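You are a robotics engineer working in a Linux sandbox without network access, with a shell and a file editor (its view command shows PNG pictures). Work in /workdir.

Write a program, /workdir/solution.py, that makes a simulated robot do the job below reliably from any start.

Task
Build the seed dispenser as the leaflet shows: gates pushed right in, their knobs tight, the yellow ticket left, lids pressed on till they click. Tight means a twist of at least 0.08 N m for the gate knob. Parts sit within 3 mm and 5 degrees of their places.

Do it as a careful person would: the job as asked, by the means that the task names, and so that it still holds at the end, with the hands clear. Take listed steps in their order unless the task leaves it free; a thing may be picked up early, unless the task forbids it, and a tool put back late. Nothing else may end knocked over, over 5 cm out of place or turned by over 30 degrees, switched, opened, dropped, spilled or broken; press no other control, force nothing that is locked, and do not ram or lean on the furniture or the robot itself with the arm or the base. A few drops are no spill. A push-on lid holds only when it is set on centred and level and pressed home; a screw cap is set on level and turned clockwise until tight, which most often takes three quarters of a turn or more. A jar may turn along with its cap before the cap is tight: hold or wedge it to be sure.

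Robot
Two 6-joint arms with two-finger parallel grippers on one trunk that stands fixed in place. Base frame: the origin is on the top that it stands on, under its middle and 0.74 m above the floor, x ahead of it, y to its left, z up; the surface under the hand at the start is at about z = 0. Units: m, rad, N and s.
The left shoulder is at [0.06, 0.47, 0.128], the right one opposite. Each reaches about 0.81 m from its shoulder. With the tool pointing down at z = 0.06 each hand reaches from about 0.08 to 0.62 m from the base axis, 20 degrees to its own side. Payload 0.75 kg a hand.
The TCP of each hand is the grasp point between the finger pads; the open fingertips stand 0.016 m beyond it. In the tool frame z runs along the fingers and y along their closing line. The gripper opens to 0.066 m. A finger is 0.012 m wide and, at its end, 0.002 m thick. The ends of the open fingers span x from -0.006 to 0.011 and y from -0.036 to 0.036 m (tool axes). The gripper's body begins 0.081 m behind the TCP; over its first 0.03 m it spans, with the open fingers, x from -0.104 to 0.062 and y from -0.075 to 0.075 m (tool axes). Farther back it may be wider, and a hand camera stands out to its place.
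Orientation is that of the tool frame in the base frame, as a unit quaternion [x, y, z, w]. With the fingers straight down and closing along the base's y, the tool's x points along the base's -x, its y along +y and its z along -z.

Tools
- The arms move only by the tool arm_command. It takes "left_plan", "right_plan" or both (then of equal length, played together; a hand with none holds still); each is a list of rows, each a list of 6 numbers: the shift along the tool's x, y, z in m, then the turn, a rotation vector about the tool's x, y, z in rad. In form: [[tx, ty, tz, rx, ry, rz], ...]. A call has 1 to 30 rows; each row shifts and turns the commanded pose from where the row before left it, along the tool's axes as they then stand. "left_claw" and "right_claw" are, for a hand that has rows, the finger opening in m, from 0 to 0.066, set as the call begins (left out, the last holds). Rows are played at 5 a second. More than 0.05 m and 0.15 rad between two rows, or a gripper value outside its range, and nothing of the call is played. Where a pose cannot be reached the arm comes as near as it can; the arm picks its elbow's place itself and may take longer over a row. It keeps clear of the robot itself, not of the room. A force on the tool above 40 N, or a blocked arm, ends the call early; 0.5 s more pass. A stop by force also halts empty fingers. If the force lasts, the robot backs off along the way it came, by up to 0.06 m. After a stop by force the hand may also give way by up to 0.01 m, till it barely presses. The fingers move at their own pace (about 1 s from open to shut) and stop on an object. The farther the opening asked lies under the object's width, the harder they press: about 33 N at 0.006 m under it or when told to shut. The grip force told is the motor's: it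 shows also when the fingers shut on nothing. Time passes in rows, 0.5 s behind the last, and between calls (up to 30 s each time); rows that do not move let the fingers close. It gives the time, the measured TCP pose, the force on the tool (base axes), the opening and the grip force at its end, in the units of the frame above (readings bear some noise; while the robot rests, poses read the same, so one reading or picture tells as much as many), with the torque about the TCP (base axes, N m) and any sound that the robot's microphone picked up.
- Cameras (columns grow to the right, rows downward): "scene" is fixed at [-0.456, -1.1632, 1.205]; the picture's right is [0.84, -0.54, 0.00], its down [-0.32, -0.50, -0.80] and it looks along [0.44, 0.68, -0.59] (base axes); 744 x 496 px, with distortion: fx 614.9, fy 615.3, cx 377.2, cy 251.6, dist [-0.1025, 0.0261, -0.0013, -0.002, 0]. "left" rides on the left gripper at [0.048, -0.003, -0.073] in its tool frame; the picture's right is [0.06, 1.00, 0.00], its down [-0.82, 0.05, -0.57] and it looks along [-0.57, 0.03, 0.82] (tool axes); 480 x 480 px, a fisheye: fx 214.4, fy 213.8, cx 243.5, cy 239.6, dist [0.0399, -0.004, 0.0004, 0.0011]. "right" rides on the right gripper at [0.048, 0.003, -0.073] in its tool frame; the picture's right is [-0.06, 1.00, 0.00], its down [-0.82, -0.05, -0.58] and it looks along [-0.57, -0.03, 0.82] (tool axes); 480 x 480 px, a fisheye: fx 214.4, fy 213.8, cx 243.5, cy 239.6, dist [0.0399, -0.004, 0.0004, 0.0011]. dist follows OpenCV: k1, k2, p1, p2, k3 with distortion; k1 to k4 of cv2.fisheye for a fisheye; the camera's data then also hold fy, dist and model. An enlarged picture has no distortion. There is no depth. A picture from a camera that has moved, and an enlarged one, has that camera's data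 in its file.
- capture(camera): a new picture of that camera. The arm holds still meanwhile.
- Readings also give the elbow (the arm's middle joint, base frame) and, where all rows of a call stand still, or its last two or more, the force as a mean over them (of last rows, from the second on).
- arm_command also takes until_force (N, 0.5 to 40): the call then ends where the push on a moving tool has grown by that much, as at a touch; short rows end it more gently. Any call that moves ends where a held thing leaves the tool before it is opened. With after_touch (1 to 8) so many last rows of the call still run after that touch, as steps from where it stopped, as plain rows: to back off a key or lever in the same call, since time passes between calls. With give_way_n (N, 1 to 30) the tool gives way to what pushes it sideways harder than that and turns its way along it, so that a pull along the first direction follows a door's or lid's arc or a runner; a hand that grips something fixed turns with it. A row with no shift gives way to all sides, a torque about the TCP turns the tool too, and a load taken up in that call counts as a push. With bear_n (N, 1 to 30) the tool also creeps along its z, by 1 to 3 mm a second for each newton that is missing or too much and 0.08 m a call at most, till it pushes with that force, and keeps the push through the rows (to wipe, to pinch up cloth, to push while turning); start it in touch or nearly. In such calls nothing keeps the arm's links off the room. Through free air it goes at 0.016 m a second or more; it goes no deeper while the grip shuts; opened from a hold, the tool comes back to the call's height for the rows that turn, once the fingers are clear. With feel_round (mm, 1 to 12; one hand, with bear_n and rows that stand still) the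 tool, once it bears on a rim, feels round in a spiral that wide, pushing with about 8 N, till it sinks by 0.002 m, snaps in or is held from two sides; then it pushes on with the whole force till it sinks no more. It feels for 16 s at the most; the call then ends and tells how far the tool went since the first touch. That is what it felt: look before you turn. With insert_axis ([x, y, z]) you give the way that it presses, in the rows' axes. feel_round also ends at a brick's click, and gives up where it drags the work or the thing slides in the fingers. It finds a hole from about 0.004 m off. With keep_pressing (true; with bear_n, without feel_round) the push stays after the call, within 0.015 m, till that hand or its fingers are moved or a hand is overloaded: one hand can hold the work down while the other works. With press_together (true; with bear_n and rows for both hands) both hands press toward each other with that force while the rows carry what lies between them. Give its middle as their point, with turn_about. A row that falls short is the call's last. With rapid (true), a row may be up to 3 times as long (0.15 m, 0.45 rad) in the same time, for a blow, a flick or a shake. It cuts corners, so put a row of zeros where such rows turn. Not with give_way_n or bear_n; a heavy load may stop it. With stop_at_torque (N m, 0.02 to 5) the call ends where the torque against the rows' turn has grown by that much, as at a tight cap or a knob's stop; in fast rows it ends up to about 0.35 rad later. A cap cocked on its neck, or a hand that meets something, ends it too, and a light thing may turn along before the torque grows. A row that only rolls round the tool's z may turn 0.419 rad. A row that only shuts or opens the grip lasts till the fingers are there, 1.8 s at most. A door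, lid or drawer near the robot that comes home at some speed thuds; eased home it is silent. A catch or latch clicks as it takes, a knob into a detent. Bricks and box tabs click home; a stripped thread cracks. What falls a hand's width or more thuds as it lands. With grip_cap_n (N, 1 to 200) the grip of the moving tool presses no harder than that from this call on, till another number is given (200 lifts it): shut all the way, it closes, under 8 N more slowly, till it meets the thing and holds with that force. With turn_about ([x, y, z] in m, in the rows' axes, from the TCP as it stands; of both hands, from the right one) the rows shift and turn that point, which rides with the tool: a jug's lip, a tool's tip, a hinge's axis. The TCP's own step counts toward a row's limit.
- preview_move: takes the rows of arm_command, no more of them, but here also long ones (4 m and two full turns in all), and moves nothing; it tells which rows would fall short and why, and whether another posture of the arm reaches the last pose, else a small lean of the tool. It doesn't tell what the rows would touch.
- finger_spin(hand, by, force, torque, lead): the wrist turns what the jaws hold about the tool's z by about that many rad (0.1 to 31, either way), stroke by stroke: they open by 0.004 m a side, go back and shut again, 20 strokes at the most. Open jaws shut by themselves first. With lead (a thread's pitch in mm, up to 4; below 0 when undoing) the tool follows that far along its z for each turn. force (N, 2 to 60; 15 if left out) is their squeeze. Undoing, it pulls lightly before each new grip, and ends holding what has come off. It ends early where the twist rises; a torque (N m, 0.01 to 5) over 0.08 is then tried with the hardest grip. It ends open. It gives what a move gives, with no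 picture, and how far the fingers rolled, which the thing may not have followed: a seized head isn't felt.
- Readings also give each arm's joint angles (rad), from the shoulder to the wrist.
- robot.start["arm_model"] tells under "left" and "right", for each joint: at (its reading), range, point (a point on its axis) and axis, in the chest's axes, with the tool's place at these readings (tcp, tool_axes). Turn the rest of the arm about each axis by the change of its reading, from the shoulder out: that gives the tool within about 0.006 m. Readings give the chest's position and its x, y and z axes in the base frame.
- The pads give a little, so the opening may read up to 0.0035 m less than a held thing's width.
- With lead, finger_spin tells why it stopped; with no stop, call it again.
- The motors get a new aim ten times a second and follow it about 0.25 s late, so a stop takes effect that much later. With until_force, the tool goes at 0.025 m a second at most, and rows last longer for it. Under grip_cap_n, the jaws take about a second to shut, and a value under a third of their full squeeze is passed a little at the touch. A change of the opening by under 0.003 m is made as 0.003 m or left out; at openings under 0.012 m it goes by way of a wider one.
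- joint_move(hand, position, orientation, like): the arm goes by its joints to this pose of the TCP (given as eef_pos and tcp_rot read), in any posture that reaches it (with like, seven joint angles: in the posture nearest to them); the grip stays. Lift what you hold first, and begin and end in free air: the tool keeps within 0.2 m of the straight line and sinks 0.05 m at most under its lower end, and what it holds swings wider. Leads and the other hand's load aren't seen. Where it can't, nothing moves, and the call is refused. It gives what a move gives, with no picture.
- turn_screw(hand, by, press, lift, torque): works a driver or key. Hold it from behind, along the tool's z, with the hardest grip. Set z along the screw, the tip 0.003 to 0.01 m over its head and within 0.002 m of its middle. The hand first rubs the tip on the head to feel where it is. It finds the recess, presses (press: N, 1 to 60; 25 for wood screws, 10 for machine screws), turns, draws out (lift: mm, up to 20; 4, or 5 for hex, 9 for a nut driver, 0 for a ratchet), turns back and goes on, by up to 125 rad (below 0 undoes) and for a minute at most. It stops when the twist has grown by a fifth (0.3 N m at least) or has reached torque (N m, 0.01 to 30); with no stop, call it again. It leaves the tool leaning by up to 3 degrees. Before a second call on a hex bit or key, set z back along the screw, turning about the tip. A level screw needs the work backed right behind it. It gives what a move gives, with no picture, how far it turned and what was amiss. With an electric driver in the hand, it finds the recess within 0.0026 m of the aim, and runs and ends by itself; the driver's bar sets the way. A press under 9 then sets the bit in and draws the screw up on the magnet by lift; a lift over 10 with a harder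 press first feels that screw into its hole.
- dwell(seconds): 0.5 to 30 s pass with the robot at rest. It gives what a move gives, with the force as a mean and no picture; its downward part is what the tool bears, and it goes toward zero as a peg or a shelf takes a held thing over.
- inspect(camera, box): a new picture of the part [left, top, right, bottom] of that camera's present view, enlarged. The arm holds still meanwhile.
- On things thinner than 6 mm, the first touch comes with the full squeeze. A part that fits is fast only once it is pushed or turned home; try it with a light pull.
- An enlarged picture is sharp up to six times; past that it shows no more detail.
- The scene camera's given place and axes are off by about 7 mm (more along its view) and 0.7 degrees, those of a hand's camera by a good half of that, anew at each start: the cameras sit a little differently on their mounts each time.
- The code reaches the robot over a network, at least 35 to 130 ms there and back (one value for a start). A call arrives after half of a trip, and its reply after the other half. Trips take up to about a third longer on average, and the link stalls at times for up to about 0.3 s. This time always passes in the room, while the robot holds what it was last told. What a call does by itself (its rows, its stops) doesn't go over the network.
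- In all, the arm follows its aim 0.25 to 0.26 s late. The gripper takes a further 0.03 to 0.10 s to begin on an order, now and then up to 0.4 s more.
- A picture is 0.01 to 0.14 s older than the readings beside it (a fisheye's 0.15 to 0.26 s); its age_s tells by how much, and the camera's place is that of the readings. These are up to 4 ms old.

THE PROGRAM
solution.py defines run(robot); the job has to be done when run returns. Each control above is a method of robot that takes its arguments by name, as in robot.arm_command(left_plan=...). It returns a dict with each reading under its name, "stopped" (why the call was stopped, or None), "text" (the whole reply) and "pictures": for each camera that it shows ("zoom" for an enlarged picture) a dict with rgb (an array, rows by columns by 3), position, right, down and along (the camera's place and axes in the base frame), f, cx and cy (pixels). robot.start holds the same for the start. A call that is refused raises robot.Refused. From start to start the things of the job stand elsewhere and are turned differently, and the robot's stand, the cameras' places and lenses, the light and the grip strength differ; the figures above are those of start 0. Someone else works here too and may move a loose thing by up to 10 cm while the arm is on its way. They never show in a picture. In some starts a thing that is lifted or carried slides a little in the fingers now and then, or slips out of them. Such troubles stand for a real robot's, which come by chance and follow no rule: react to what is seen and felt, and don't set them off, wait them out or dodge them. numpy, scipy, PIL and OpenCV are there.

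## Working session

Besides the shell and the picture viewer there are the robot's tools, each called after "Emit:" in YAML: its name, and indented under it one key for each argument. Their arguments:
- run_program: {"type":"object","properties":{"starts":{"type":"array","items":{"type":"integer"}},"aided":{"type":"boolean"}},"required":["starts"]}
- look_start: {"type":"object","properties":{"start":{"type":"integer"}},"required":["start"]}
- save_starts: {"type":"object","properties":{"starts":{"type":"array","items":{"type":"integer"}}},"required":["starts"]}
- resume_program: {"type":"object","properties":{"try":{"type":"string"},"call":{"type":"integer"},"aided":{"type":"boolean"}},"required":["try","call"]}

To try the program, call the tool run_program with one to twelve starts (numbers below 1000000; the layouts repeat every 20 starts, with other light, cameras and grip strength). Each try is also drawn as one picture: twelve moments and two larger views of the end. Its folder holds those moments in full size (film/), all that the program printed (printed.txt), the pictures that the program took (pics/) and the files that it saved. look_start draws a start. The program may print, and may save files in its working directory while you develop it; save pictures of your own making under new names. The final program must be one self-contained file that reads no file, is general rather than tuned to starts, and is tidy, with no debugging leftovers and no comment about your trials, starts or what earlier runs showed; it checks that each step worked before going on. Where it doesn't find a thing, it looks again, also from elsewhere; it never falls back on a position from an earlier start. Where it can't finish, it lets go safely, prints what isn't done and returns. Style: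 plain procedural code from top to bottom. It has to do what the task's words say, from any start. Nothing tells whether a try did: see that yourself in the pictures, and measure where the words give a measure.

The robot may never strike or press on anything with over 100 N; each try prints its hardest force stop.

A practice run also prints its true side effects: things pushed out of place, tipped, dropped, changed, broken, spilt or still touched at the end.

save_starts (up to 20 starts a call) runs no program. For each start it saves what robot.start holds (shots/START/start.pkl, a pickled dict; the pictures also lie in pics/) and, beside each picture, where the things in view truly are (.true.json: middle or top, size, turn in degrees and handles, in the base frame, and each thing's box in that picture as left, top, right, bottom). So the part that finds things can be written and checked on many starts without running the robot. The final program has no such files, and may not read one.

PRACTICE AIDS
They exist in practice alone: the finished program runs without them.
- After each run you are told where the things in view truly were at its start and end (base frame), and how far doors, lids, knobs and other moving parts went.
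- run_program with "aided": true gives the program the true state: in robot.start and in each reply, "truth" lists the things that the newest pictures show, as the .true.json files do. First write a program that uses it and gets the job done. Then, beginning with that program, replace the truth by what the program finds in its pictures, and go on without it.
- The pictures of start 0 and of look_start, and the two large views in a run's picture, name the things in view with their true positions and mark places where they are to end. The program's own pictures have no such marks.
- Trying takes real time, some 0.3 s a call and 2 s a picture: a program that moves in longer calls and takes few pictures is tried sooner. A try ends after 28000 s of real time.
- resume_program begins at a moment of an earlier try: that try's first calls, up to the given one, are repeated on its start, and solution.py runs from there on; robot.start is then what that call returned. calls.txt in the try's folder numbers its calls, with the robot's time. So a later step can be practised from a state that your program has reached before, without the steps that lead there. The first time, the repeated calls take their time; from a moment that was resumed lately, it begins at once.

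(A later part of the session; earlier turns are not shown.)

Emit:
run_program:
  starts: [92,93,94,95,96,97,98,99,100,101,102,103]

```text
start 92: the program ran to its end; ended at 1797 s after 1255 calls; force stops 0; side effects: none; picture: runs/044_start92/film.png
truly, at the start (base frame, m): dispenser foot middle [0.409, 0.139, 0.018], turned -94.0 degrees; bin bracket middle [0.224, 0.367, 0.024], turned -104.0 degrees; spill pan middle [0.419, 0.362, 0.009], turned -8.0 degrees; spill grid middle [0.651, 0.27, 0.007], turned -66.0 degrees; side panel middle [0.5, 0.516, 0.062], turned -75.0 degrees; spout housing middle [0.368, -0.015, 0.032], turned -79.0 degrees; slide gate middle [0.26, 0.189, 0.014], turned -116.0 degrees; seed hopper middle [0.478, -0.014, 0.058], turned -84.0 degrees; hopper pane middle [0.453, -0.213, 0.037], turned -65.0 degrees; chia price ticket middle [0.381, -0.245, 0.029], turned -65.0 degrees; side panel middle [0.512, 0.47, 0.062], turned -75.0 degrees; spout housing middle [0.363, -0.113, 0.032], turned -89.0 degrees; slide gate middle [0.247, 0.104, 0.014], turned -96.0 degrees; seed hopper middle [0.458, -0.097, 0.058], turned -94.0 degrees; hopper pane middle [0.489, -0.196, 0.037], turned -65.0 degrees; flax price ticket middle [0.418, -0.229, 0.029], turned -65.0 degrees
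truly, at the end (base frame, m): dispenser foot middle [0.409, 0.139, 0.018], turned -94.0 degrees; bin bracket middle [0.409, 0.139, 0.123], turned -94.0 degrees; spill pan middle [0.409, 0.139, 0.021], turned 86.0 degrees; spill grid middle [0.409, 0.139, 0.023], turned -94.0 degrees; side panel middle [0.415, 0.223, 0.068], turned -94.0 degrees; spout housing middle [0.401, 0.094, 0.125], turned -94.0 degrees; slide gate middle [0.379, 0.095, 0.147], turned -94.0 degrees; seed hopper middle [0.408, 0.184, 0.2], turned -94.0 degrees; hopper pane middle [0.385, 0.095, 0.217], turned -94.0 degrees; chia price ticket middle [0.37, 0.186, 0.257], turned -94.0 degrees; side panel middle [0.403, 0.055, 0.068], turned -94.0 degrees; spout housing middle [0.408, 0.184, 0.125], turned -94.0 degrees; slide gate middle [0.386, 0.185, 0.147], turned -94.0 degrees; seed hopper middle [0.402, 0.094, 0.2], turned -94.0 degrees; hopper pane middle [0.391, 0.185, 0.217], turned 86.0 degrees; flax price ticket middle [0.365, 0.096, 0.257], turned -94.0 degrees
[1255] 19 of 19 parts are mounted.
[1255] END mounted 19 real 3372 cpu 234

start 93: the program ran to its end; ended at 1745 s after 1255 calls; force stops 0; side effects: none; picture: runs/044_start93/film.png
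truly, at the start (base frame, m): dispenser foot middle [0.431, 0.146, 0.018], turned -89.0 degrees; bin bracket middle [0.229, 0.335, 0.024], turned -96.0 degrees; spill pan middle [0.376, 0.337, 0.009], turned 4.0 degrees; spill grid middle [0.599, 0.327, 0.007], turned -90.0 degrees; side panel middle [0.42, 0.52, 0.062], turned -99.0 degrees; spout housing middle [0.353, -0.023, 0.032], turned -93.0 degrees; slide gate middle [0.261, 0.175, 0.014], turned -96.0 degrees; seed hopper middle [0.456, -0.013, 0.058], turned -94.0 degrees; hopper pane middle [0.434, -0.228, 0.037], turned -85.0 degrees; chia price ticket middle [0.355, -0.235, 0.029], turned -85.0 degrees; side panel middle [0.413, 0.473, 0.062], turned -99.0 degrees; spout housing middle [0.376, -0.107, 0.032], turned -97.0 degrees; slide gate middle [0.221, 0.108, 0.014], turned -95.0 degrees; seed hopper middle [0.486, -0.136, 0.058], turned -89.0 degrees; hopper pane middle [0.474, -0.224, 0.037], turned -85.0 degrees; flax price ticket middle [0.395, -0.232, 0.029], turned -85.0 degrees
truly, at the end (base frame, m): dispenser foot middle [0.431, 0.146, 0.018], turned -89.0 degrees; bin bracket middle [0.43, 0.146, 0.123], turned -89.0 degrees; spill pan middle [0.431, 0.145, 0.021], turned 91.0 degrees; spill grid middle [0.432, 0.144, 0.023], turned -89.0 degrees; side panel middle [0.429, 0.23, 0.068], turned -89.0 degrees; spout housing middle [0.426, 0.101, 0.125], turned -89.0 degrees; slide gate middle [0.404, 0.101, 0.147], turned -90.0 degrees; seed hopper middle [0.426, 0.101, 0.2], turned -89.0 degrees; hopper pane middle [0.408, 0.189, 0.217], turned -89.0 degrees; chia price ticket middle [0.387, 0.189, 0.257], turned -89.0 degrees; side panel middle [0.432, 0.062, 0.068], turned -89.0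 degrees; spout housing middle [0.425, 0.19, 0.125], turned -89.0 degrees; slide gate middle [0.403, 0.189, 0.147], turned -89.0 degrees; seed hopper middle [0.425, 0.19, 0.2], turned -89.0 degrees; hopper pane middle [0.409, 0.1, 0.217], turned -88.0 degrees; flax price ticket middle [0.388, 0.1, 0.257], turned -89.0 degrees
[1255] 19 of 19 parts are mounted.
[1255] END mounted 19 real 3208 cpu 222

start 94: the program ran to its end; ended at 1799 s after 1250 calls; force stops 0; side effects: none; picture: runs/044_start94/film.png
truly, at the start (base frame, m): dispenser foot middle [0.374, 0.146, 0.018], turned -87.0 degrees; bin bracket middle [0.084, 0.224, 0.024], turned -83.0 degrees; spill pan middle [0.33, 0.349, 0.009], turned 2.0 degrees; spill grid middle [0.56, 0.286, 0.007], turned -111.0 degrees; side panel middle [0.393, 0.522, 0.062], turned -74.0 degrees; spout housing middle [0.324, -0.021, 0.032], turned -95.0 degrees; slide gate middle [0.223, 0.179, 0.014], turned -77.0 degrees; seed hopper middle [0.433, -0.011, 0.058], turned -91.0 degrees; hopper pane middle [0.396, -0.201, 0.037], turned -93.0 degrees; chia price ticket middle [0.318, -0.197, 0.029], turned -93.0 degrees; side panel middle [0.406, 0.475, 0.062], turned -74.0 degrees; spout housing middle [0.306, -0.106, 0.032], turned -95.0 degrees; slide gate middle [0.226, 0.084, 0.014], turned -93.0 degrees; seed hopper middle [0.413, -0.106, 0.058], turned -99.0 degrees; hopper pane middle [0.436, -0.203, 0.037], turned -93.0 degrees; flax price ticket middle [0.357, -0.199, 0.029], turned -93.0 degrees
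truly, at the end (base frame, m): dispenser foot middle [0.374, 0.146, 0.018], turned -87.0 degrees; bin bracket middle [0.373, 0.146, 0.123], turned -87.0 degrees; spill pan middle [0.374, 0.146, 0.021], turned -87.0 degrees; spill grid middle [0.374, 0.146, 0.023], turned -87.0 degrees; side panel middle [0.37, 0.23, 0.068], turned -87.0 degrees; spout housing middle [0.37, 0.101, 0.125], turned -88.0 degrees; slide gate middle [0.344, 0.191, 0.147], turned -88.0 degrees; seed hopper middle [0.37, 0.102, 0.2], turned -88.0 degrees; hopper pane middle [0.353, 0.101, 0.217], turned -88.0 degrees; chia price ticket middle [0.329, 0.189, 0.257], turned -88.0 degrees; side panel middle [0.377, 0.062, 0.068], turned -87.0 degrees; spout housing middle [0.366, 0.191, 0.125], turned -88.0 degrees; slide gate middle [0.348, 0.1, 0.147], turned -87.0 degrees; seed hopper middle [0.366, 0.191, 0.2], turned -88.0 degrees; hopper pane middle [0.349, 0.19, 0.217], turned -88.0 degrees; flax price ticket middle [0.334, 0.1, 0.257], turned -88.0 degrees
[156] Trouble: the pan is not where it was.
[1250] 19 of 19 parts are mounted.
[1250] END mounted 19 real 3421 cpu 250

start 95: the program ran to its end; ended at 1922 s after 1362 calls; force stops 0; side effects: none; picture: runs/044_start95/film.png
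truly, at the start (base frame, m): dispenser foot middle [0.415, 0.091, 0.018], turned -90.0 degrees; bin bracket middle [0.22, 0.281, 0.024], turned -57.0 degrees; spill pan middle [0.416, 0.282, 0.009], turned 5.0 degrees; spill grid middle [0.588, 0.242, 0.007], turned -117.0 degrees; side panel middle [0.435, 0.455, 0.062], turned -95.0 degrees; spout housing middle [0.36, -0.06, 0.032], turned -90.0 degrees; slide gate middle [0.24, 0.131, 0.014], turned -100.0 degrees; seed hopper middle [0.461, -0.068, 0.058], turned -75.0 degrees; hopper pane middle [0.476, -0.29, 0.037], turned -113.0 degrees; chia price ticket middle [0.404, -0.259, 0.029], turned -113.0 degrees; side panel middle [0.431, 0.407, 0.062], turned -95.0 degrees; spout housing middle [0.349, -0.171, 0.032], turned -87.0 degrees; slide gate middle [0.251, 0.059, 0.014], turned -92.0 degrees; seed hopper middle [0.473, -0.162, 0.058], turned -101.0 degrees; hopper pane middle [0.513, -0.306, 0.037], turned -113.0 degrees; flax price ticket middle [0.441, -0.275, 0.029], turned -113.0 degrees
truly, at the end (base frame, m): dispenser foot middle [0.415, 0.091, 0.018], turned -90.0 degrees; bin bracket middle [0.415, 0.092, 0.123], turned -90.0 degrees; spill pan middle [0.415, 0.092, 0.021], turned 90.0 degrees; spill grid middle [0.416, 0.092, 0.023], turned -90.0 degrees; side panel middle [0.415, 0.175, 0.068], turned -90.0 degrees; spout housing middle [0.41, 0.046, 0.125], turned -90.0 degrees; slide gate middle [0.388, 0.136, 0.147], turned -90.0 degrees; seed hopper middle [0.41, 0.046, 0.2], turned -91.0 degrees; hopper pane middle [0.393, 0.046, 0.217], turned -91.0 degrees; chia price ticket middle [0.373, 0.136, 0.257], turned -91.0 degrees; side panel middle [0.415, 0.007, 0.068], turned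 -90.0 degrees; spout housing middle [0.41, 0.136, 0.125], turned -90.0 degrees; slide gate middle [0.388, 0.046, 0.147], turned -90.0 degrees; seed hopper middle [0.411, 0.136, 0.2], turned -90.0 degrees; hopper pane middle [0.394, 0.136, 0.217], turned -90.0 degrees; flax price ticket middle [0.371, 0.047, 0.257], turned -91.0 degrees
[1362] 19 of 19 parts are mounted.
[1362] END mounted 19 real 3518 cpu 237

start 96: the program ran to its end; ended at 1845 s after 1283 calls; force stops 0; side effects: none; picture: runs/044_start96/film.png
truly, at the start (base frame, m): dispenser foot middle [0.431, 0.101, 0.018], turned -91.0 degrees; bin bracket middle [0.25, 0.319, 0.024], turned -90.0 degrees; spill pan middle [0.402, 0.305, 0.009], turned -12.0 degrees; spill grid middle [0.544, 0.289, 0.007], turned -90.0 degrees; side panel middle [0.469, 0.467, 0.062], turned -59.0 degrees; spout housing middle [0.352, -0.069, 0.032], turned -86.0 degrees; slide gate middle [0.243, 0.154, 0.014], turned -102.0 degrees; seed hopper middle [0.468, -0.049, 0.058], turned -83.0 degrees; hopper pane middle [0.446, -0.241, 0.037], turned -91.0 degrees; chia price ticket middle [0.367, -0.239, 0.029], turned -91.0 degrees; side panel middle [0.494, 0.426, 0.062], turned -59.0 degrees; spout housing middle [0.351, -0.155, 0.032], turned -92.0 degrees; slide gate middle [0.283, 0.062, 0.014], turned -92.0 degrees; seed hopper middle [0.469, -0.148, 0.058], turned -82.0 degrees; hopper pane middle [0.486, -0.242, 0.037], turned -91.0 degrees; flax price ticket middle [0.407, -0.24, 0.029], turned -91.0 degrees
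truly, at the end (base frame, m): dispenser foot middle [0.431, 0.101, 0.018], turned -91.0 degrees; bin bracket middle [0.431, 0.101, 0.123], turned -90.0 degrees; spill pan middle [0.431, 0.101, 0.021], turned 89.0 degrees; spill grid middle [0.431, 0.102, 0.023], turned -91.0 degrees; side panel middle [0.431, 0.185, 0.068], turned -90.0 degrees; spout housing middle [0.426, 0.056, 0.125], turned -91.0 degrees; slide gate middle [0.404, 0.147, 0.147], turned -91.0 degrees; seed hopper middle [0.426, 0.056, 0.2], turned -91.0 degrees; hopper pane middle [0.409, 0.056, 0.217], turned -91.0 degrees; chia price ticket middle [0.391, 0.146, 0.257], turned -91.0 degrees; side panel middle [0.43, 0.017, 0.068], turned -91.0 degrees; spout housing middle [0.426, 0.146, 0.125], turned -91.0 degrees; slide gate middle [0.404, 0.057, 0.147], turned -91.0 degrees; seed hopper middle [0.427, 0.146, 0.2], turned -91.0 degrees; hopper pane middle [0.41, 0.147, 0.217], turned -91.0 degrees; flax price ticket middle [0.388, 0.056, 0.257], turned -91.0 degrees
[1283] 19 of 19 parts are mounted.
[1283] END mounted 19 real 3411 cpu 228

start 97: the program ran to its end; ended at 1795 s after 1263 calls; force stops 0; side effects: none; picture: runs/044_start97/film.png
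truly, at the start (base frame, m): dispenser foot middle [0.428, 0.145, 0.018], turned -88.0 degrees; bin bracket middle [0.218, 0.346, 0.024], turned -92.0 degrees; spill pan middle [0.391, 0.342, 0.009], turned 28.0 degrees; spill grid middle [0.637, 0.244, 0.007], turned -77.0 degrees; side panel middle [0.556, 0.481, 0.062], turned -58.0 degrees; spout housing middle [0.363, -0.007, 0.032], turned -88.0 degrees; slide gate middle [0.265, 0.179, 0.014], turned -83.0 degrees; seed hopper middle [0.462, -0.015, 0.058], turned -91.0 degrees; hopper pane middle [0.414, -0.243, 0.037], turned -98.0 degrees; chia price ticket middle [0.336, -0.231, 0.029], turned -98.0 degrees; side panel middle [0.581, 0.44, 0.062], turned -58.0 degrees; spout housing middle [0.353, -0.135, 0.032], turned -77.0 degrees; slide gate middle [0.249, 0.109, 0.014], turned -87.0 degrees; seed hopper middle [0.477, -0.108, 0.058], turned -79.0 degrees; hopper pane middle [0.454, -0.248, 0.037], turned -98.0 degrees; flax price ticket middle [0.376, -0.237, 0.029], turned -98.0 degrees
truly, at the end (base frame, m): dispenser foot middle [0.428, 0.145, 0.018], turned -88.0 degrees; bin bracket middle [0.428, 0.145, 0.123], turned -88.0 degrees; spill pan middle [0.428, 0.144, 0.021], turned 92.0 degrees; spill grid middle [0.429, 0.144, 0.023], turned -89.0 degrees; side panel middle [0.426, 0.229, 0.068], turned -88.0 degrees; spout housing middle [0.424, 0.099, 0.125], turned -89.0 degrees; slide gate middle [0.402, 0.099, 0.147], turned -89.0 degrees; seed hopper middle [0.425, 0.099, 0.2], turned -89.0 degrees; hopper pane middle [0.408, 0.099, 0.217], turned -89.0 degrees; chia price ticket middle [0.383, 0.188, 0.257], turned -88.0 degrees; side panel middle [0.43, 0.061, 0.068], turned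 -88.0 degrees; spout housing middle [0.422, 0.189, 0.125], turned -88.0 degrees; slide gate middle [0.4, 0.189, 0.147], turned -88.0 degrees; seed hopper middle [0.422, 0.19, 0.2], turned -88.0 degrees; hopper pane middle [0.405, 0.189, 0.217], turned -88.0 degrees; flax price ticket middle [0.388, 0.099, 0.257], turned -89.0 degrees
[214] Trouble: the left arm was stopped: stopped in row 7 (left hand): the held thing left the tool; the commanded pose is now the measured one.
[1119] Trouble: the ticket is not in its place.
[1263] 19 of 19 parts are mounted.
[1263] END mounted 19 real 3371 cpu 245

start 98: the program ran to its end; ended at 1847 s after 1268 calls; force stops 0; side effects: none; picture: runs/044_start98/film.png
truly, at the start (base frame, m): dispenser foot middle [0.427, 0.148, 0.018], turned -89.0 degrees; bin bracket middle [0.226, 0.329, 0.024], turned -123.0 degrees; spill pan middle [0.41, 0.345, 0.009], turned 8.0 degrees; spill grid middle [0.594, 0.243, 0.007], turned -68.0 degrees; side panel middle [0.484, 0.513, 0.062], turned -121.0 degrees; spout housing middle [0.367, -0.012, 0.032], turned -74.0 degrees; slide gate middle [0.236, 0.174, 0.014], turned -85.0 degrees; seed hopper middle [0.49, -0.022, 0.058], turned -95.0 degrees; hopper pane middle [0.474, -0.223, 0.037], turned -113.0 degrees; chia price ticket middle [0.402, -0.192, 0.029], turned -113.0 degrees; side panel middle [0.46, 0.472, 0.062], turned -121.0 degrees; spout housing middle [0.357, -0.097, 0.032], turned -85.0 degrees; slide gate middle [0.28, 0.091, 0.014], turned -95.0 degrees; seed hopper middle [0.474, -0.1, 0.058], turned -90.0 degrees; hopper pane middle [0.511, -0.239, 0.037], turned -113.0 degrees; flax price ticket middle [0.438, -0.207, 0.029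], turned -113.0 degrees
truly, at the end (base frame, m): dispenser foot middle [0.427, 0.148, 0.018], turned -89.0 degrees; bin bracket middle [0.427, 0.148, 0.123], turned -89.0 degrees; spill pan middle [0.427, 0.147, 0.021], turned 91.0 degrees; spill grid middle [0.428, 0.147, 0.023], turned -89.0 degrees; side panel middle [0.426, 0.232, 0.068], turned -89.0 degrees; spout housing middle [0.423, 0.103, 0.125], turned -90.0 degrees; slide gate middle [0.399, 0.193, 0.147], turned -90.0 degrees; seed hopper middle [0.423, 0.102, 0.2], turned -90.0 degrees; hopper pane middle [0.406, 0.102, 0.217], turned -90.0 degrees; chia price ticket middle [0.384, 0.192, 0.257], turned -90.0 degrees; side panel middle [0.428, 0.064, 0.068], turned -89.0 degrees; spout housing middle [0.421, 0.193, 0.125], turned -90.0 degrees; slide gate middle [0.401, 0.102, 0.147], turned -90.0 degrees; seed hopper middle [0.422, 0.193, 0.2], turned -90.0 degrees; hopper pane middle [0.405, 0.192, 0.217], turned -90.0 degrees; flax price ticket middle [0.385, 0.102, 0.257], turned -90.0 degrees
[292] Trouble: the left arm was stopped: stopped in row 8 (left hand): the held thing left the tool; the commanded pose is now the measured one.
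[1268] 19 of 19 parts are mounted.
[1268] END mounted 19 real 3447 cpu 238

start 99: the program ran to its end; ended at 1973 s after 1302 calls; force stops 0; side effects: none; picture: runs/044_start99/film.png
truly, at the start (base frame, m): dispenser foot middle [0.417, 0.105, 0.018], turned -85.0 degrees; bin bracket middle [0.231, 0.277, 0.024], turned -88.0 degrees; spill pan middle [0.416, 0.304, 0.009], turned -8.0 degrees; spill grid middle [0.64, 0.243, 0.007], turned -96.0 degrees; side panel middle [0.395, 0.456, 0.062], turned -92.0 degrees; spout housing middle [0.36, -0.059, 0.032], turned -105.0 degrees; slide gate middle [0.27, 0.125, 0.014], turned -86.0 degrees; seed hopper middle [0.505, -0.056, 0.058], turned -80.0 degrees; hopper pane middle [0.496, -0.278, 0.037], turned -75.0 degrees; chia price ticket middle [0.42, -0.298, 0.029], turned -75.0 degrees; side panel middle [0.394, 0.408, 0.062], turned -92.0 degrees; spout housing middle [0.4, -0.175, 0.032], turned -111.0 degrees; slide gate middle [0.246, 0.059, 0.014], turned -92.0 degrees; seed hopper middle [0.513, -0.155, 0.058], turned -80.0 degrees; hopper pane middle [0.535, -0.267, 0.037], turned -75.0 degrees; flax price ticket middle [0.459, -0.288, 0.029], turned -75.0 degrees
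truly, at the end (base frame, m): dispenser foot middle [0.417, 0.105, 0.018], turned -85.0 degrees; bin bracket middle [0.418, 0.105, 0.123], turned -85.0 degrees; spill pan middle [0.417, 0.106, 0.021], turned 95.0 degrees; spill grid middle [0.417, 0.106, 0.023], turned -84.0 degrees; side panel middle [0.41, 0.189, 0.068], turned -85.0 degrees; spout housing middle [0.417, 0.06, 0.125], turned -85.0 degrees; slide gate middle [0.395, 0.058, 0.147], turned -86.0 degrees; seed hopper middle [0.418, 0.06, 0.2], turned -84.0 degrees; hopper pane middle [0.393, 0.149, 0.217], turned -85.0 degrees; chia price ticket middle [0.371, 0.147, 0.257], turned -85.0 degrees; side panel middle [0.425, 0.022, 0.068], turned -85.0 degrees; spout housing middle [0.409, 0.15, 0.125], turned -85.0 degrees; slide gate middle [0.387, 0.148, 0.147], turned -86.0 degrees; seed hopper middle [0.41, 0.15, 0.2], turned -85.0 degrees; hopper pane middle [0.401, 0.059, 0.217], turned -84.0 degrees; flax price ticket middle [0.38, 0.056, 0.257], turned -84.0 degrees
[158] Trouble: the pan is not where it was.
[1302] 19 of 19 parts are mounted.
[1302] END mounted 19 real 3502 cpu 242

start 100: the program ran to its end; ended at 1718 s after 1215 calls; force stops 0; side effects: none; picture: runs/044_start100/film.png
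truly, at the start (base frame, m): dispenser foot middle [0.37, 0.15, 0.018], turned -90.0 degrees; bin bracket middle [0.219, 0.327, 0.024], turned -83.0 degrees; spill pan middle [0.371, 0.329, 0.009], turned 3.0 degrees; spill grid middle [0.535, 0.311, 0.007], turned -89.0 degrees; side panel middle [0.351, 0.528, 0.062], turned -90.0 degrees; spout housing middle [0.309, 0.002, 0.032], turned -99.0 degrees; slide gate middle [0.208, 0.193, 0.014], turned -90.0 degrees; seed hopper middle [0.413, -0.013, 0.058], turned -86.0 degrees; hopper pane middle [0.436, -0.228, 0.037], turned -75.0 degrees; chia price ticket middle [0.36, -0.249, 0.029], turned -75.0 degrees; side panel middle [0.351, 0.48, 0.062], turned -90.0 degrees; spout housing middle [0.301, -0.083, 0.032], turned -80.0 degrees; slide gate middle [0.213, 0.119, 0.014], turned -101.0 degrees; seed hopper middle [0.404, -0.105, 0.058], turned -93.0 degrees; hopper pane middle [0.475, -0.217, 0.037], turned -75.0 degrees; flax price ticket middle [0.399, -0.238, 0.029], turned -75.0 degrees
truly, at the end (base frame, m): dispenser foot middle [0.37, 0.15, 0.018], turned -90.0 degrees; bin bracket middle [0.371, 0.15, 0.123], turned -90.0 degrees; spill pan middle [0.37, 0.15, 0.021], turned -90.0 degrees; spill grid middle [0.371, 0.15, 0.023], turned -90.0 degrees; side panel middle [0.37, 0.234, 0.068], turned -90.0 degrees; spout housing middle [0.366, 0.195, 0.125], turned -90.0 degrees; slide gate middle [0.344, 0.195, 0.147], turned -90.0 degrees; seed hopper middle [0.366, 0.106, 0.2], turned -91.0 degrees; hopper pane middle [0.349, 0.194, 0.217], turned -90.0 degrees; chia price ticket middle [0.328, 0.194, 0.257], turned -90.0 degrees; side panel middle [0.37, 0.066, 0.068], turned -90.0 degrees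; spout housing middle [0.366, 0.105, 0.125], turned -91.0 degrees; slide gate middle [0.344, 0.106, 0.147], turned -91.0 degrees; seed hopper middle [0.366, 0.194, 0.2], turned -90.0 degrees; hopper pane middle [0.349, 0.106, 0.217], turned -91.0 degrees; flax price ticket middle [0.328, 0.106, 0.257], turned -91.0 degrees
[1215] 19 of 19 parts are mounted.
[1215] END mounted 19 real 3275 cpu 225

start 101: the program ran to its end; ended at 1943 s after 1352 calls; force stops 0; side effects: none; picture: runs/044_start101/film.png
truly, at the start (base frame, m): dispenser foot middle [0.421, 0.105, 0.018], turned -88.0 degrees; bin bracket middle [0.247, 0.308, 0.024], turned -114.0 degrees; spill pan middle [0.415, 0.282, 0.009], turned 0.0 degrees; spill grid middle [0.6, 0.226, 0.007], turned -109.0 degrees; side panel middle [0.451, 0.434, 0.062], turned -67.0 degrees; spout housing middle [0.361, -0.05, 0.032], turned -80.0 degrees; slide gate middle [0.273, 0.138, 0.014], turned -105.0 degrees; seed hopper middle [0.489, -0.049, 0.058], turned -91.0 degrees; hopper pane middle [0.449, -0.253, 0.037], turned -86.0 degrees; chia price ticket middle [0.37, -0.258, 0.029], turned -86.0 degrees; side panel middle [0.469, 0.39, 0.062], turned -67.0 degrees; spout housing middle [0.367, -0.147, 0.032], turned -98.0 degrees; slide gate middle [0.268, 0.064, 0.014], turned -90.0 degrees; seed hopper middle [0.469, -0.141, 0.058], turned -96.0 degrees; hopper pane middle [0.489, -0.25, 0.037], turned -86.0 degrees; flax price ticket middle [0.41, -0.256, 0.029], turned -86.0 degrees
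truly, at the end (base frame, m): dispenser foot middle [0.421, 0.105, 0.018], turned -88.0 degrees; bin bracket middle [0.421, 0.105, 0.123], turned -88.0 degrees; spill pan middle [0.421, 0.104, 0.021], turned 92.0 degrees; spill grid middle [0.422, 0.104, 0.023], turned -88.0 degrees; side panel middle [0.418, 0.189, 0.068], turned -88.0 degrees; spout housing middle [0.418, 0.059, 0.125], turned -88.0 degrees; slide gate middle [0.396, 0.059, 0.147], turned -88.0 degrees; seed hopper middle [0.419, 0.059, 0.2], turned -88.0 degrees; hopper pane middle [0.398, 0.149, 0.217], turned -88.0 degrees; chia price ticket middle [0.377, 0.147, 0.257], turned -88.0 degrees; side panel middle [0.424, 0.021, 0.068], turned -88.0 degrees; spout housing middle [0.415, 0.149, 0.125], turned -88.0 degrees; slide gate middle [0.393, 0.149, 0.147], turned -88.0 degrees; seed hopper middle [0.416, 0.149, 0.2], turned -88.0 degrees; hopper pane middle [0.402, 0.059, 0.217], turned -88.0 degrees; flax price ticket middle [0.38, 0.058, 0.257], turned -88.0 degrees
[208] Trouble: the grid is not where it was.
[1352] 19 of 19 parts are mounted.
[1352] END mounted 19 real 3588 cpu 245

start 102: the program ran to its end; ended at 1875 s after 1323 calls; force stops 0; side effects: none; picture: runs/044_start102/film.png
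truly, at the start (base frame, m): dispenser foot middle [0.42, 0.1, 0.018], turned -90.0 degrees; bin bracket middle [0.217, 0.297, 0.024], turned -75.0 degrees; spill pan middle [0.413, 0.296, 0.009], turned -2.0 degrees; spill grid middle [0.569, 0.258, 0.007], turned -85.0 degrees; side panel middle [0.507, 0.441, 0.062], turned -95.0 degrees; spout housing middle [0.349, -0.063, 0.032], turned -82.0 degrees; slide gate middle [0.251, 0.133, 0.014], turned -74.0 degrees; seed hopper middle [0.453, -0.06, 0.058], turned -93.0 degrees; hopper pane middle [0.473, -0.278, 0.037], turned -77.0 degrees; chia price ticket middle [0.396, -0.296, 0.029], turned -77.0 degrees; side panel middle [0.503, 0.393, 0.062], turned -95.0 degrees; spout housing middle [0.352, -0.179, 0.032], turned -81.0 degrees; slide gate middle [0.264, 0.056, 0.014], turned -93.0 degrees; seed hopper middle [0.468, -0.143, 0.058], turned -80.0 degrees; hopper pane middle [0.512, -0.269, 0.037], turned -77.0 degrees; flax price ticket middle [0.435, -0.287, 0.029], turned -77.0 degrees
truly, at the end (base frame, m): dispenser foot middle [0.42, 0.1, 0.018], turned -90.0 degrees; bin bracket middle [0.42, 0.1, 0.123], turned -90.0 degrees; spill pan middle [0.42, 0.1, 0.021], turned 90.0 degrees; spill grid middle [0.42, 0.099, 0.023], turned -90.0 degrees; side panel middle [0.42, 0.184, 0.068], turned -90.0 degrees; spout housing middle [0.416, 0.055, 0.125], turned -91.0 degrees; slide gate middle [0.393, 0.146, 0.147], turned -91.0 degrees; seed hopper middle [0.416, 0.056, 0.2], turned -91.0 degrees; hopper pane middle [0.399, 0.145, 0.217], turned -90.0 degrees; chia price ticket middle [0.378, 0.145, 0.257], turned -90.0 degrees; side panel middle [0.42, 0.016, 0.068], turned -90.0 degrees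; spout housing middle [0.416, 0.145, 0.125], turned -90.0 degrees; slide gate middle [0.394, 0.055, 0.147], turned -91.0 degrees; seed hopper middle [0.416, 0.145, 0.2], turned -90.0 degrees; hopper pane middle [0.399, 0.056, 0.217], turned -91.0 degrees; flax price ticket middle [0.379, 0.056, 0.257], turned -91.0 degrees
[1323] 19 of 19 parts are mounted.
[1323] END mounted 19 real 3315 cpu 236

start 103: the program ran to its end; ended at 1942 s after 1326 calls; force stops 0; side effects: none; picture: runs/044_start103/film.png
truly, at the start (base frame, m): dispenser foot middle [0.423, 0.11, 0.018], turned -85.0 degrees; bin bracket middle [0.218, 0.288, 0.024], turned -95.0 degrees; spill pan middle [0.416, 0.289, 0.009], turned -4.0 degrees; spill grid middle [0.634, 0.26, 0.007], turned -87.0 degrees; side panel middle [0.46, 0.427, 0.062], turned -90.0 degrees; spout housing middle [0.387, -0.058, 0.032], turned -109.0 degrees; slide gate middle [0.272, 0.151, 0.014], turned -89.0 degrees; seed hopper middle [0.521, -0.053, 0.058], turned -107.0 degrees; hopper pane middle [0.487, -0.246, 0.037], turned -92.0 degrees; chia price ticket middle [0.408, -0.243, 0.029], turned -92.0 degrees; side panel middle [0.46, 0.379, 0.062], turned -90.0 degrees; spout housing middle [0.397, -0.154, 0.032], turned -101.0 degrees; slide gate middle [0.222, 0.083, 0.014], turned -99.0 degrees; seed hopper middle [0.508, -0.15, 0.058], turned -104.0 degrees; hopper pane middle [0.527, -0.248, 0.037], turned -92.0 degrees; flax price ticket middle [0.448, -0.245, 0.029], turned -92.0 degrees
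truly, at the end (base frame, m): dispenser foot middle [0.423, 0.11, 0.018], turned -85.0 degrees; bin bracket middle [0.423, 0.11, 0.123], turned -85.0 degrees; spill pan middle [0.422, 0.11, 0.021], turned 95.0 degrees; spill grid middle [0.422, 0.11, 0.023], turned -85.0 degrees; side panel middle [0.415, 0.193, 0.068], turned -85.0 degrees; spout housing middle [0.422, 0.064, 0.125], turned -86.0 degrees; slide gate middle [0.4, 0.063, 0.147], turned -86.0 degrees; seed hopper middle [0.415, 0.154, 0.2], turned -84.0 degrees; hopper pane middle [0.405, 0.063, 0.217], turned -86.0 degrees; chia price ticket middle [0.377, 0.15, 0.257], turned -84.0 degrees; side panel middle [0.431, 0.026, 0.068], turned -85.0 degrees; spout housing middle [0.414, 0.154, 0.125], turned -85.0 degrees; slide gate middle [0.392, 0.153, 0.147], turned -85.0 degrees; seed hopper middle [0.423, 0.064, 0.2], turned -86.0 degrees; hopper pane middle [0.398, 0.153, 0.217], turned -84.0 degrees; flax price ticket middle [0.385, 0.062, 0.257], turned -86.0 degrees
[658] Trouble: the knob is not where it was.
[1184] Trouble: the ticket is not in its place.
[1326] 19 of 19 parts are mounted.
[1326] END mounted 19 real 3560 cpu 259
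```

```bash
cd /workdir; cat src/k_fit.py
```

```text
# ---------------------------------------------------------------- fitting a held part into its seat

STIFFNESS, JOINT_STIFFNESS = 1000.0, np.array([150, 220, 320, 90, 110, 25])
THREAD, PITCH, TIGHT = 0.0068, 0.001, 0.2
# Where a gate is pushed (in its own frame), and with what (in the tool frame).
KNOB_FRONT, FINGERTIP = np.array([-48.6, 0, 26]) * MM, np.array([-1.5, 0, 16.3]) * MM


def play_of(name):
    """How far a mounted part may lie from the middle of its seat."""
    return spread((2.5, 0.4, 0.3), (0.3, 0.3, 0.8)) if kind_of(name) == "gate" else spread(0.4, 0.4)


def watch(hand, name, seat):
    """Takes the idle hand to where its camera shows a part go into its seat."""
    worker, model = other_hand(hand), MODELS[kind_of(name)]
    working = [reach_for(worker, tool_for(name, seat, d)) for d in (seat.depth + 0.005, 0.02)]
    busy = [body for q in working for body in hand_bodies(true_tool(worker, q), 0.066) + link_bodies(worker, q)]
    obstacles = obstacles_for(hand, extra=busy)
    T = short_of(seat, seat.depth)
    target = carry(T, middle_of(model) * [1, 1, 0.5])
    choices = []
    for yaw in range(0, 121, 15):
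        for tilt in (40, 55, 70, 85):
            for distance in (0.18, 0.24, 0.3):
                tool = pointing(*target, yaw_of(T) + (yaw if hand == "right" else -yaw), tilt) @ pose(-0.045, 0, 0.073 - distance)
                q = joints_to(hand, tool)
                if q is not None and q[2] > 0.6:
                    choices.append((abs(yaw - 50) / 150 + abs(tilt - 62) / 150 + distance, q, tool))
    usable = []
    for cost, q, tool in choices:
        if arm_clearance(hand, q, obstacles, 0.066) > 0.024:
            eye = carry(tool, state.value[hand + " camera"][:3, 3])
            cost -= shown_share(eye, model, T, thing_bodies([name]) + busy[:3])
            cost -= shown_share(eye, MODELS[kind_of(seat.holder)], where(seat.holder), thing_bodies([name, seat.holder]))
            usable.append((cost, q, tool))
    for _, q, tool in sorted(usable, key=lambda c: c[0])[:6]:
        if find_path(hand, q) is not None:
            return travel(hand, tool, claw=0.066)


def look_at_joint(name, seat):
    """Looks at a part and its seat with both cameras. Tells whether the part was seen."""
    built, near = ([thing for thing in with_contents(base) if not carried_by(thing, name)] for base in ("foot", seat.holder))
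    views = [photograph(hand, outline_of([name] + near)) for hand in HANDS if not state.parked[hand]]
    if not any([sense(view, body) for view in views for body in ([built] if seat.holder == "foot" else [built, near])]):
        raise Trouble("the dispenser is not where it was", "foot")
    return sense_together(views, name)


def look_at_held(name, seat):
    """The same, for a part that may have slid in the fingers."""
    loosen(name, about_pinch(name, SLIDING))
    return look_at_joint(name, seat)


def tip_of(name, seat):
    """The middle of the end of a held part that goes in first, in the tool frame."""
    return carry(state.value[name], np.where(seat.out < 0, MODELS[kind_of(name)]["high"], 0))


def line_up(hand, name, seat):
    """Brings a held part's tip to just before the mouth of its seat, by the pictures."""
    loosen("foot", NUDGED)
    if seat.holder != "foot":
        loosen(seat.holder, play_of(seat.holder))
    if not look_at_held(name, seat):
        raise Trouble("the %s doesn't show in the hand" % kind_of(name))
    if not can_mount(name, seat):
        raise Trouble("the %s has slid in the fingers" % kind_of(name))
    glide(hand, raised(tool_for(name, seat, seat.depth + 0.013), seat.steps[0, 1]), 0.006)
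    nudge(hand, raised(tool_for(name, seat, seat.depth + 0.009), seat.steps[0, 1]), tip_of(name, seat))
    look_at_joint(name, seat)


def advance(hand, name, seat, distance, high=0.0):
    """A short move to that far from the seat, but never back. Tells how far the tip stays behind, and aside."""
    distance, tip = min(distance, offset_from(name, seat)[0]), tip_of(name, seat)
    goal = raised(tool_for(name, seat, distance), high)
    nudge(hand, goal, tip)
    miss = (carry(where(hand), tip) - carry(goal, tip)) @ where(seat.holder)[:3, :3]
    return miss @ seat.out, np.linalg.norm(np.cross(miss, seat.out))


def press(hand, force):
    """Pushes down till the hand has fallen as far behind its command as that force takes."""
    start, sent = where(hand)[2, 3], 0.0
    for step in range(6):
        missing = force / STIFFNESS - sent + start - where(hand)[2, 3]
        if missing < 0.0008:
            break
        send(hand, [joints_for(hand, raised(tool_at(hand, state.aim[hand]), -missing))], 0.003, rest=1)
        sent += missing


def roll(hand, angle, step, **limit):
    """Turns the tool about its own axis, clockwise for a positive angle. Tells whether a limit stopped it."""
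    for part in np.diff(np.linspace(0, angle, 1 + int(np.ceil(abs(angle) / step / 30)))):
        count = int(np.ceil(abs(part) / step))
        if play(hand, [[0, 0, 0, 0, 0, part / count]] * count, **limit):
            return True
        state.aim[hand] = state.aim[hand] + np.eye(6)[5] * MIRROR[hand] * part
    return False


def room_to_roll(hand, way):
    """How far the wrist can still turn clockwise (way 1) or back (way -1)."""
    return way * 2.7 - MIRROR[hand][5] * state.aim[hand][5]


def feels_tight(hand):
    """Twists a little further, step by step, till the knob resists with well over the torque that is asked."""
    for step in range(10):
        roll(hand, 0.025, 0.025)
        if -np.dot(state.reply[hand + "_moment"], where(hand)[:3, 2]) > TIGHT:
            return True
    return False


def centre_on(hand, name):
    centred = where(hand).copy()
    centred[:3, 3] = (where(name) @ state.grip[hand].tool)[:3, 3]
    steer(hand, centred, within=1.2, tries=2)


def screw_on(hand, name, seat):
    """Turns a knob that sits on its stud, stroke by stroke, till it is tight. The gate slides freely, so the hand keeps its place."""
    park(other_hand(hand))
    slot, height = seat_for("gate", seat.side), min(THREAD, offset_from(name, seat)[0])
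    advance(hand, name, seat, height - 0.003)
    believe(seat.holder, slot.holder, slot.pose, play_of(seat.holder))
    for stroke in range(12):
        angle = room_to_roll(hand, 1)
        tight = roll(hand, angle, 0.3 if height > 0.003 else 0.1, stop_at_torque=0.1) and feels_tight(hand)
        height = 0 if tight else max(0, height - PITCH * angle / (2 * np.pi))
        believe(name, seat.holder, raised(seat.pose, height), spread(0.7, 0.8))
        if tight or stroke == 0:
            relax(hand)
        if tight:
            return centre_on(hand, name)
        set_claw(hand, 0.048)
        centre_on(hand, name)
        roll(hand, room_to_roll(hand, -1), 0.4)
        centre_on(hand, name)
        set_claw(hand, 0.0)
        if not fills_grip(hand, state.grip[hand]):
            raise Trouble("the knob has left the fingers")
    raise Trouble("the knob doesn't get tight")


def click_on(hand, name, seat):
    """Presses a lid harder and harder till it clicks."""
    glide(hand, tool_for(name, seat, 0), 0.003)
    brace = -2.5 * jacobian(hand, state.q[hand])[2] / JOINT_STIFFNESS
    for step in range(16):
        clicked = state.clicked
        send(hand, [state.aim[hand] + brace], 0.003, rest=1)
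        if clicked or state.reply[hand + "_force"][2] > 35:
            break
    relax(hand)
    if not state.clicked:
        raise Trouble("the lid doesn't click")


def lead_tip(hand, name, seat):
    """Leads a tip through the mouth of its seat. It makes sure of its aim just before, and gives up if it is held back."""
    held_back = 0.0
    for before, high in list(seat.steps) + [seat.steps[-1]]:
        for attempt in range(3 if 0 < before < 0.003 else 1):
            behind, aside = advance(hand, name, seat, seat.depth + before, high)
            if aside < 0.0009:
                break
        held_back = held_back + behind if behind > 0.001 else 0.0
        if held_back > 0.01 or before == seat.steps[-1, 0] and has_entered(name, seat):
            return


def lead_in(hand, name, seat):
    """Carries a held part to its seat and leads its tip in."""
    travel(hand, raised(tool_for(name, seat, seat.approach), seat.steps[0, 1]))
    if seat.approach > seat.depth + 0.03:
        look_at_joint(name, seat)
        steer(hand, tool_for(name, seat, seat.approach - 0.005), within=2)
        glide(hand, tool_for(name, seat, seat.depth + 0.027), 0.008)
    watch(other_hand(hand), name, seat)
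    for attempt in range(4):
        line_up(hand, name, seat)
        lead_tip(hand, name, seat)
        felt = has_entered(name, seat)
        if seat.kind == "gate" or not felt:
            relax(hand)
        look_at_held(name, seat)
        if has_entered(name, seat, 0.0015 * felt):
            return
        glide(hand, tool_for(name, seat, seat.depth + 0.02), 0.006, rest=2)
    raise Trouble("the %s won't go in" % seat.kind)


def slide_in(hand, name, seat):
    """Pushes a part along its seat in short steps. Where it sticks it is steered on, and where it jams it is set straight anew."""
    def to_go():
        return offset_from(name, seat)[0] - seat.drop

    jammed = True
    for step in range(14):
        if to_go() < 0.004:
            return
        if jammed:
            nudge(hand, tool_for(name, seat, seat.drop + to_go() + (0.002 if step else -0.001)))
        enough = max(0.004, to_go() - 0.003)
        glide(hand, pose(*-where(seat.holder)[:3, :3] @ seat.out * min(to_go(), 0.009)) @ where(hand), 0.004)
        for push in range(3):
            if to_go() > enough:
                nudge(hand, tool_for(name, seat, seat.drop + to_go() - 0.002))
        jammed = to_go() > enough
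        if jammed:
            relax(hand)
            look_at_held(name, seat)
    raise Trouble("the %s jams" % seat.kind)


def sits_right(name, seat, spare=0.0):
    """Whether a part is in its seat, with none of its corners standing proud."""
    corners = corners_of(MODELS[kind_of(name)])
    proud = ((carry(inv(short_of(seat, 0)) @ where(name), corners) - corners) @ seat.out).max()
    limit = {"gate": 0.002, "pan": 0.0025, "grid": 0.004}.get(kind_of(name), 0.003)
    return proud < limit + spare and np.linalg.norm(offset_from(name, seat)[1]) < 0.003 + spare


def drive_home(hand, name, seat):
    """Takes a part that has entered its seat the rest of the way."""
    if seat.kind == "knob":
        return screw_on(hand, name, seat)
    if seat.kind == "lid":
        return click_on(hand, name, seat)
    slide_in(hand, name, seat)
    if seat.kind == "gate":
        steer(hand, tool_for(name, seat, -0.001), tip_of(name, seat), tries=2)
    else:
        glide(hand, tool_for(name, seat, seat.drop), 0.004)
        press(hand, seat.force)
    relax(hand)
    look_at_joint(name, seat)
    if not sits_right(name, seat, 0.0015 + 1.3 * seat.drop):
        raise Trouble("the %s is stuck on its way in" % seat.kind)


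def install(hand, name, seat):
    """Puts a held part into its seat, lets go of it, and looks whether it stays there."""
    if not has_entered(name, seat):
        lead_in(hand, name, seat)
    drive_home(hand, name, seat)
    believe(name, seat.holder, seat.pose, play_of(name))
    state.mounted[seat.kind, seat.side] = name
    withdraw(hand)
    if not (look_at_joint(name, seat) and sits_right(name, seat)) and seat.kind != "lid":
        del state.mounted[seat.kind, seat.side]
        raise Trouble("the %s is not in its place" % seat.kind)
    believe(name, seat.holder, seat.pose, play_of(name))


def push_gate(slot):
    """Looks whether a gate is still right in, and pushes at its knob with shut fingers until it is."""
    def tool(distance):
        return short_of(slot, distance) @ pointing(*KNOB_FRONT, -25, 30) @ pose(*-FINGERTIP)

    gate = state.mounted["gate", slot.side]
    park("right")
    travel("left", tool(0.035), claw=0.066)
    for attempt in range(4):
        believe(gate, slot.holder, slot.pose, play_of(gate))
        seen = look_at_joint(gate, slot)
        out = offset_from(gate, slot)[0] if seen else 0.01
        if out < 0.001 + 0.0004 * attempt:
            return
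        set_claw("left", 0.0)
        glide("left", tool(out + 0.007), 0.006)
        for distance in [*np.arange(out + 0.003, 0, -0.003), -0.001 - 0.0007 * attempt]:
            nudge("left", tool(distance), FINGERTIP)
        glide("left", tool(0.035), 0.004, rest=2)
        set_claw("left", 0.066)
    raise Trouble("the gate won't go right in")
```

```bash
cd /workdir; for r in runs/044_start*; do echo "$r clicks: $(grep -c 'heard.*click' $r/log.txt) other: $(grep 'heard' $r/log.txt | grep -v click | sed 's/.*heard: //' | sort | uniq -c | tr '\n' ' ')"; grep "finger_spin" $r/log.txt | cut -c1-260; done | head -70
```

```text
runs/044_start100 clicks: 0 other:       2 snap 
runs/044_start101 clicks: 0 other:       2 snap 
runs/044_start102 clicks: 0 other:       2 snap 
runs/044_start103 clicks: 0 other:       2 snap 
runs/044_start92 clicks: 0 other:       2 snap 
runs/044_start93 clicks: 0 other:       2 snap 
runs/044_start94 clicks: 0 other:       2 snap 
runs/044_start95 clicks: 0 other:       2 snap 
runs/044_start96 clicks: 0 other:       2 snap 
runs/044_start97 clicks: 0 other:       2 snap 
runs/044_start98 clicks: 0 other:       2 snap 
runs/044_start99 clicks: 0 other:       2 snap 
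```

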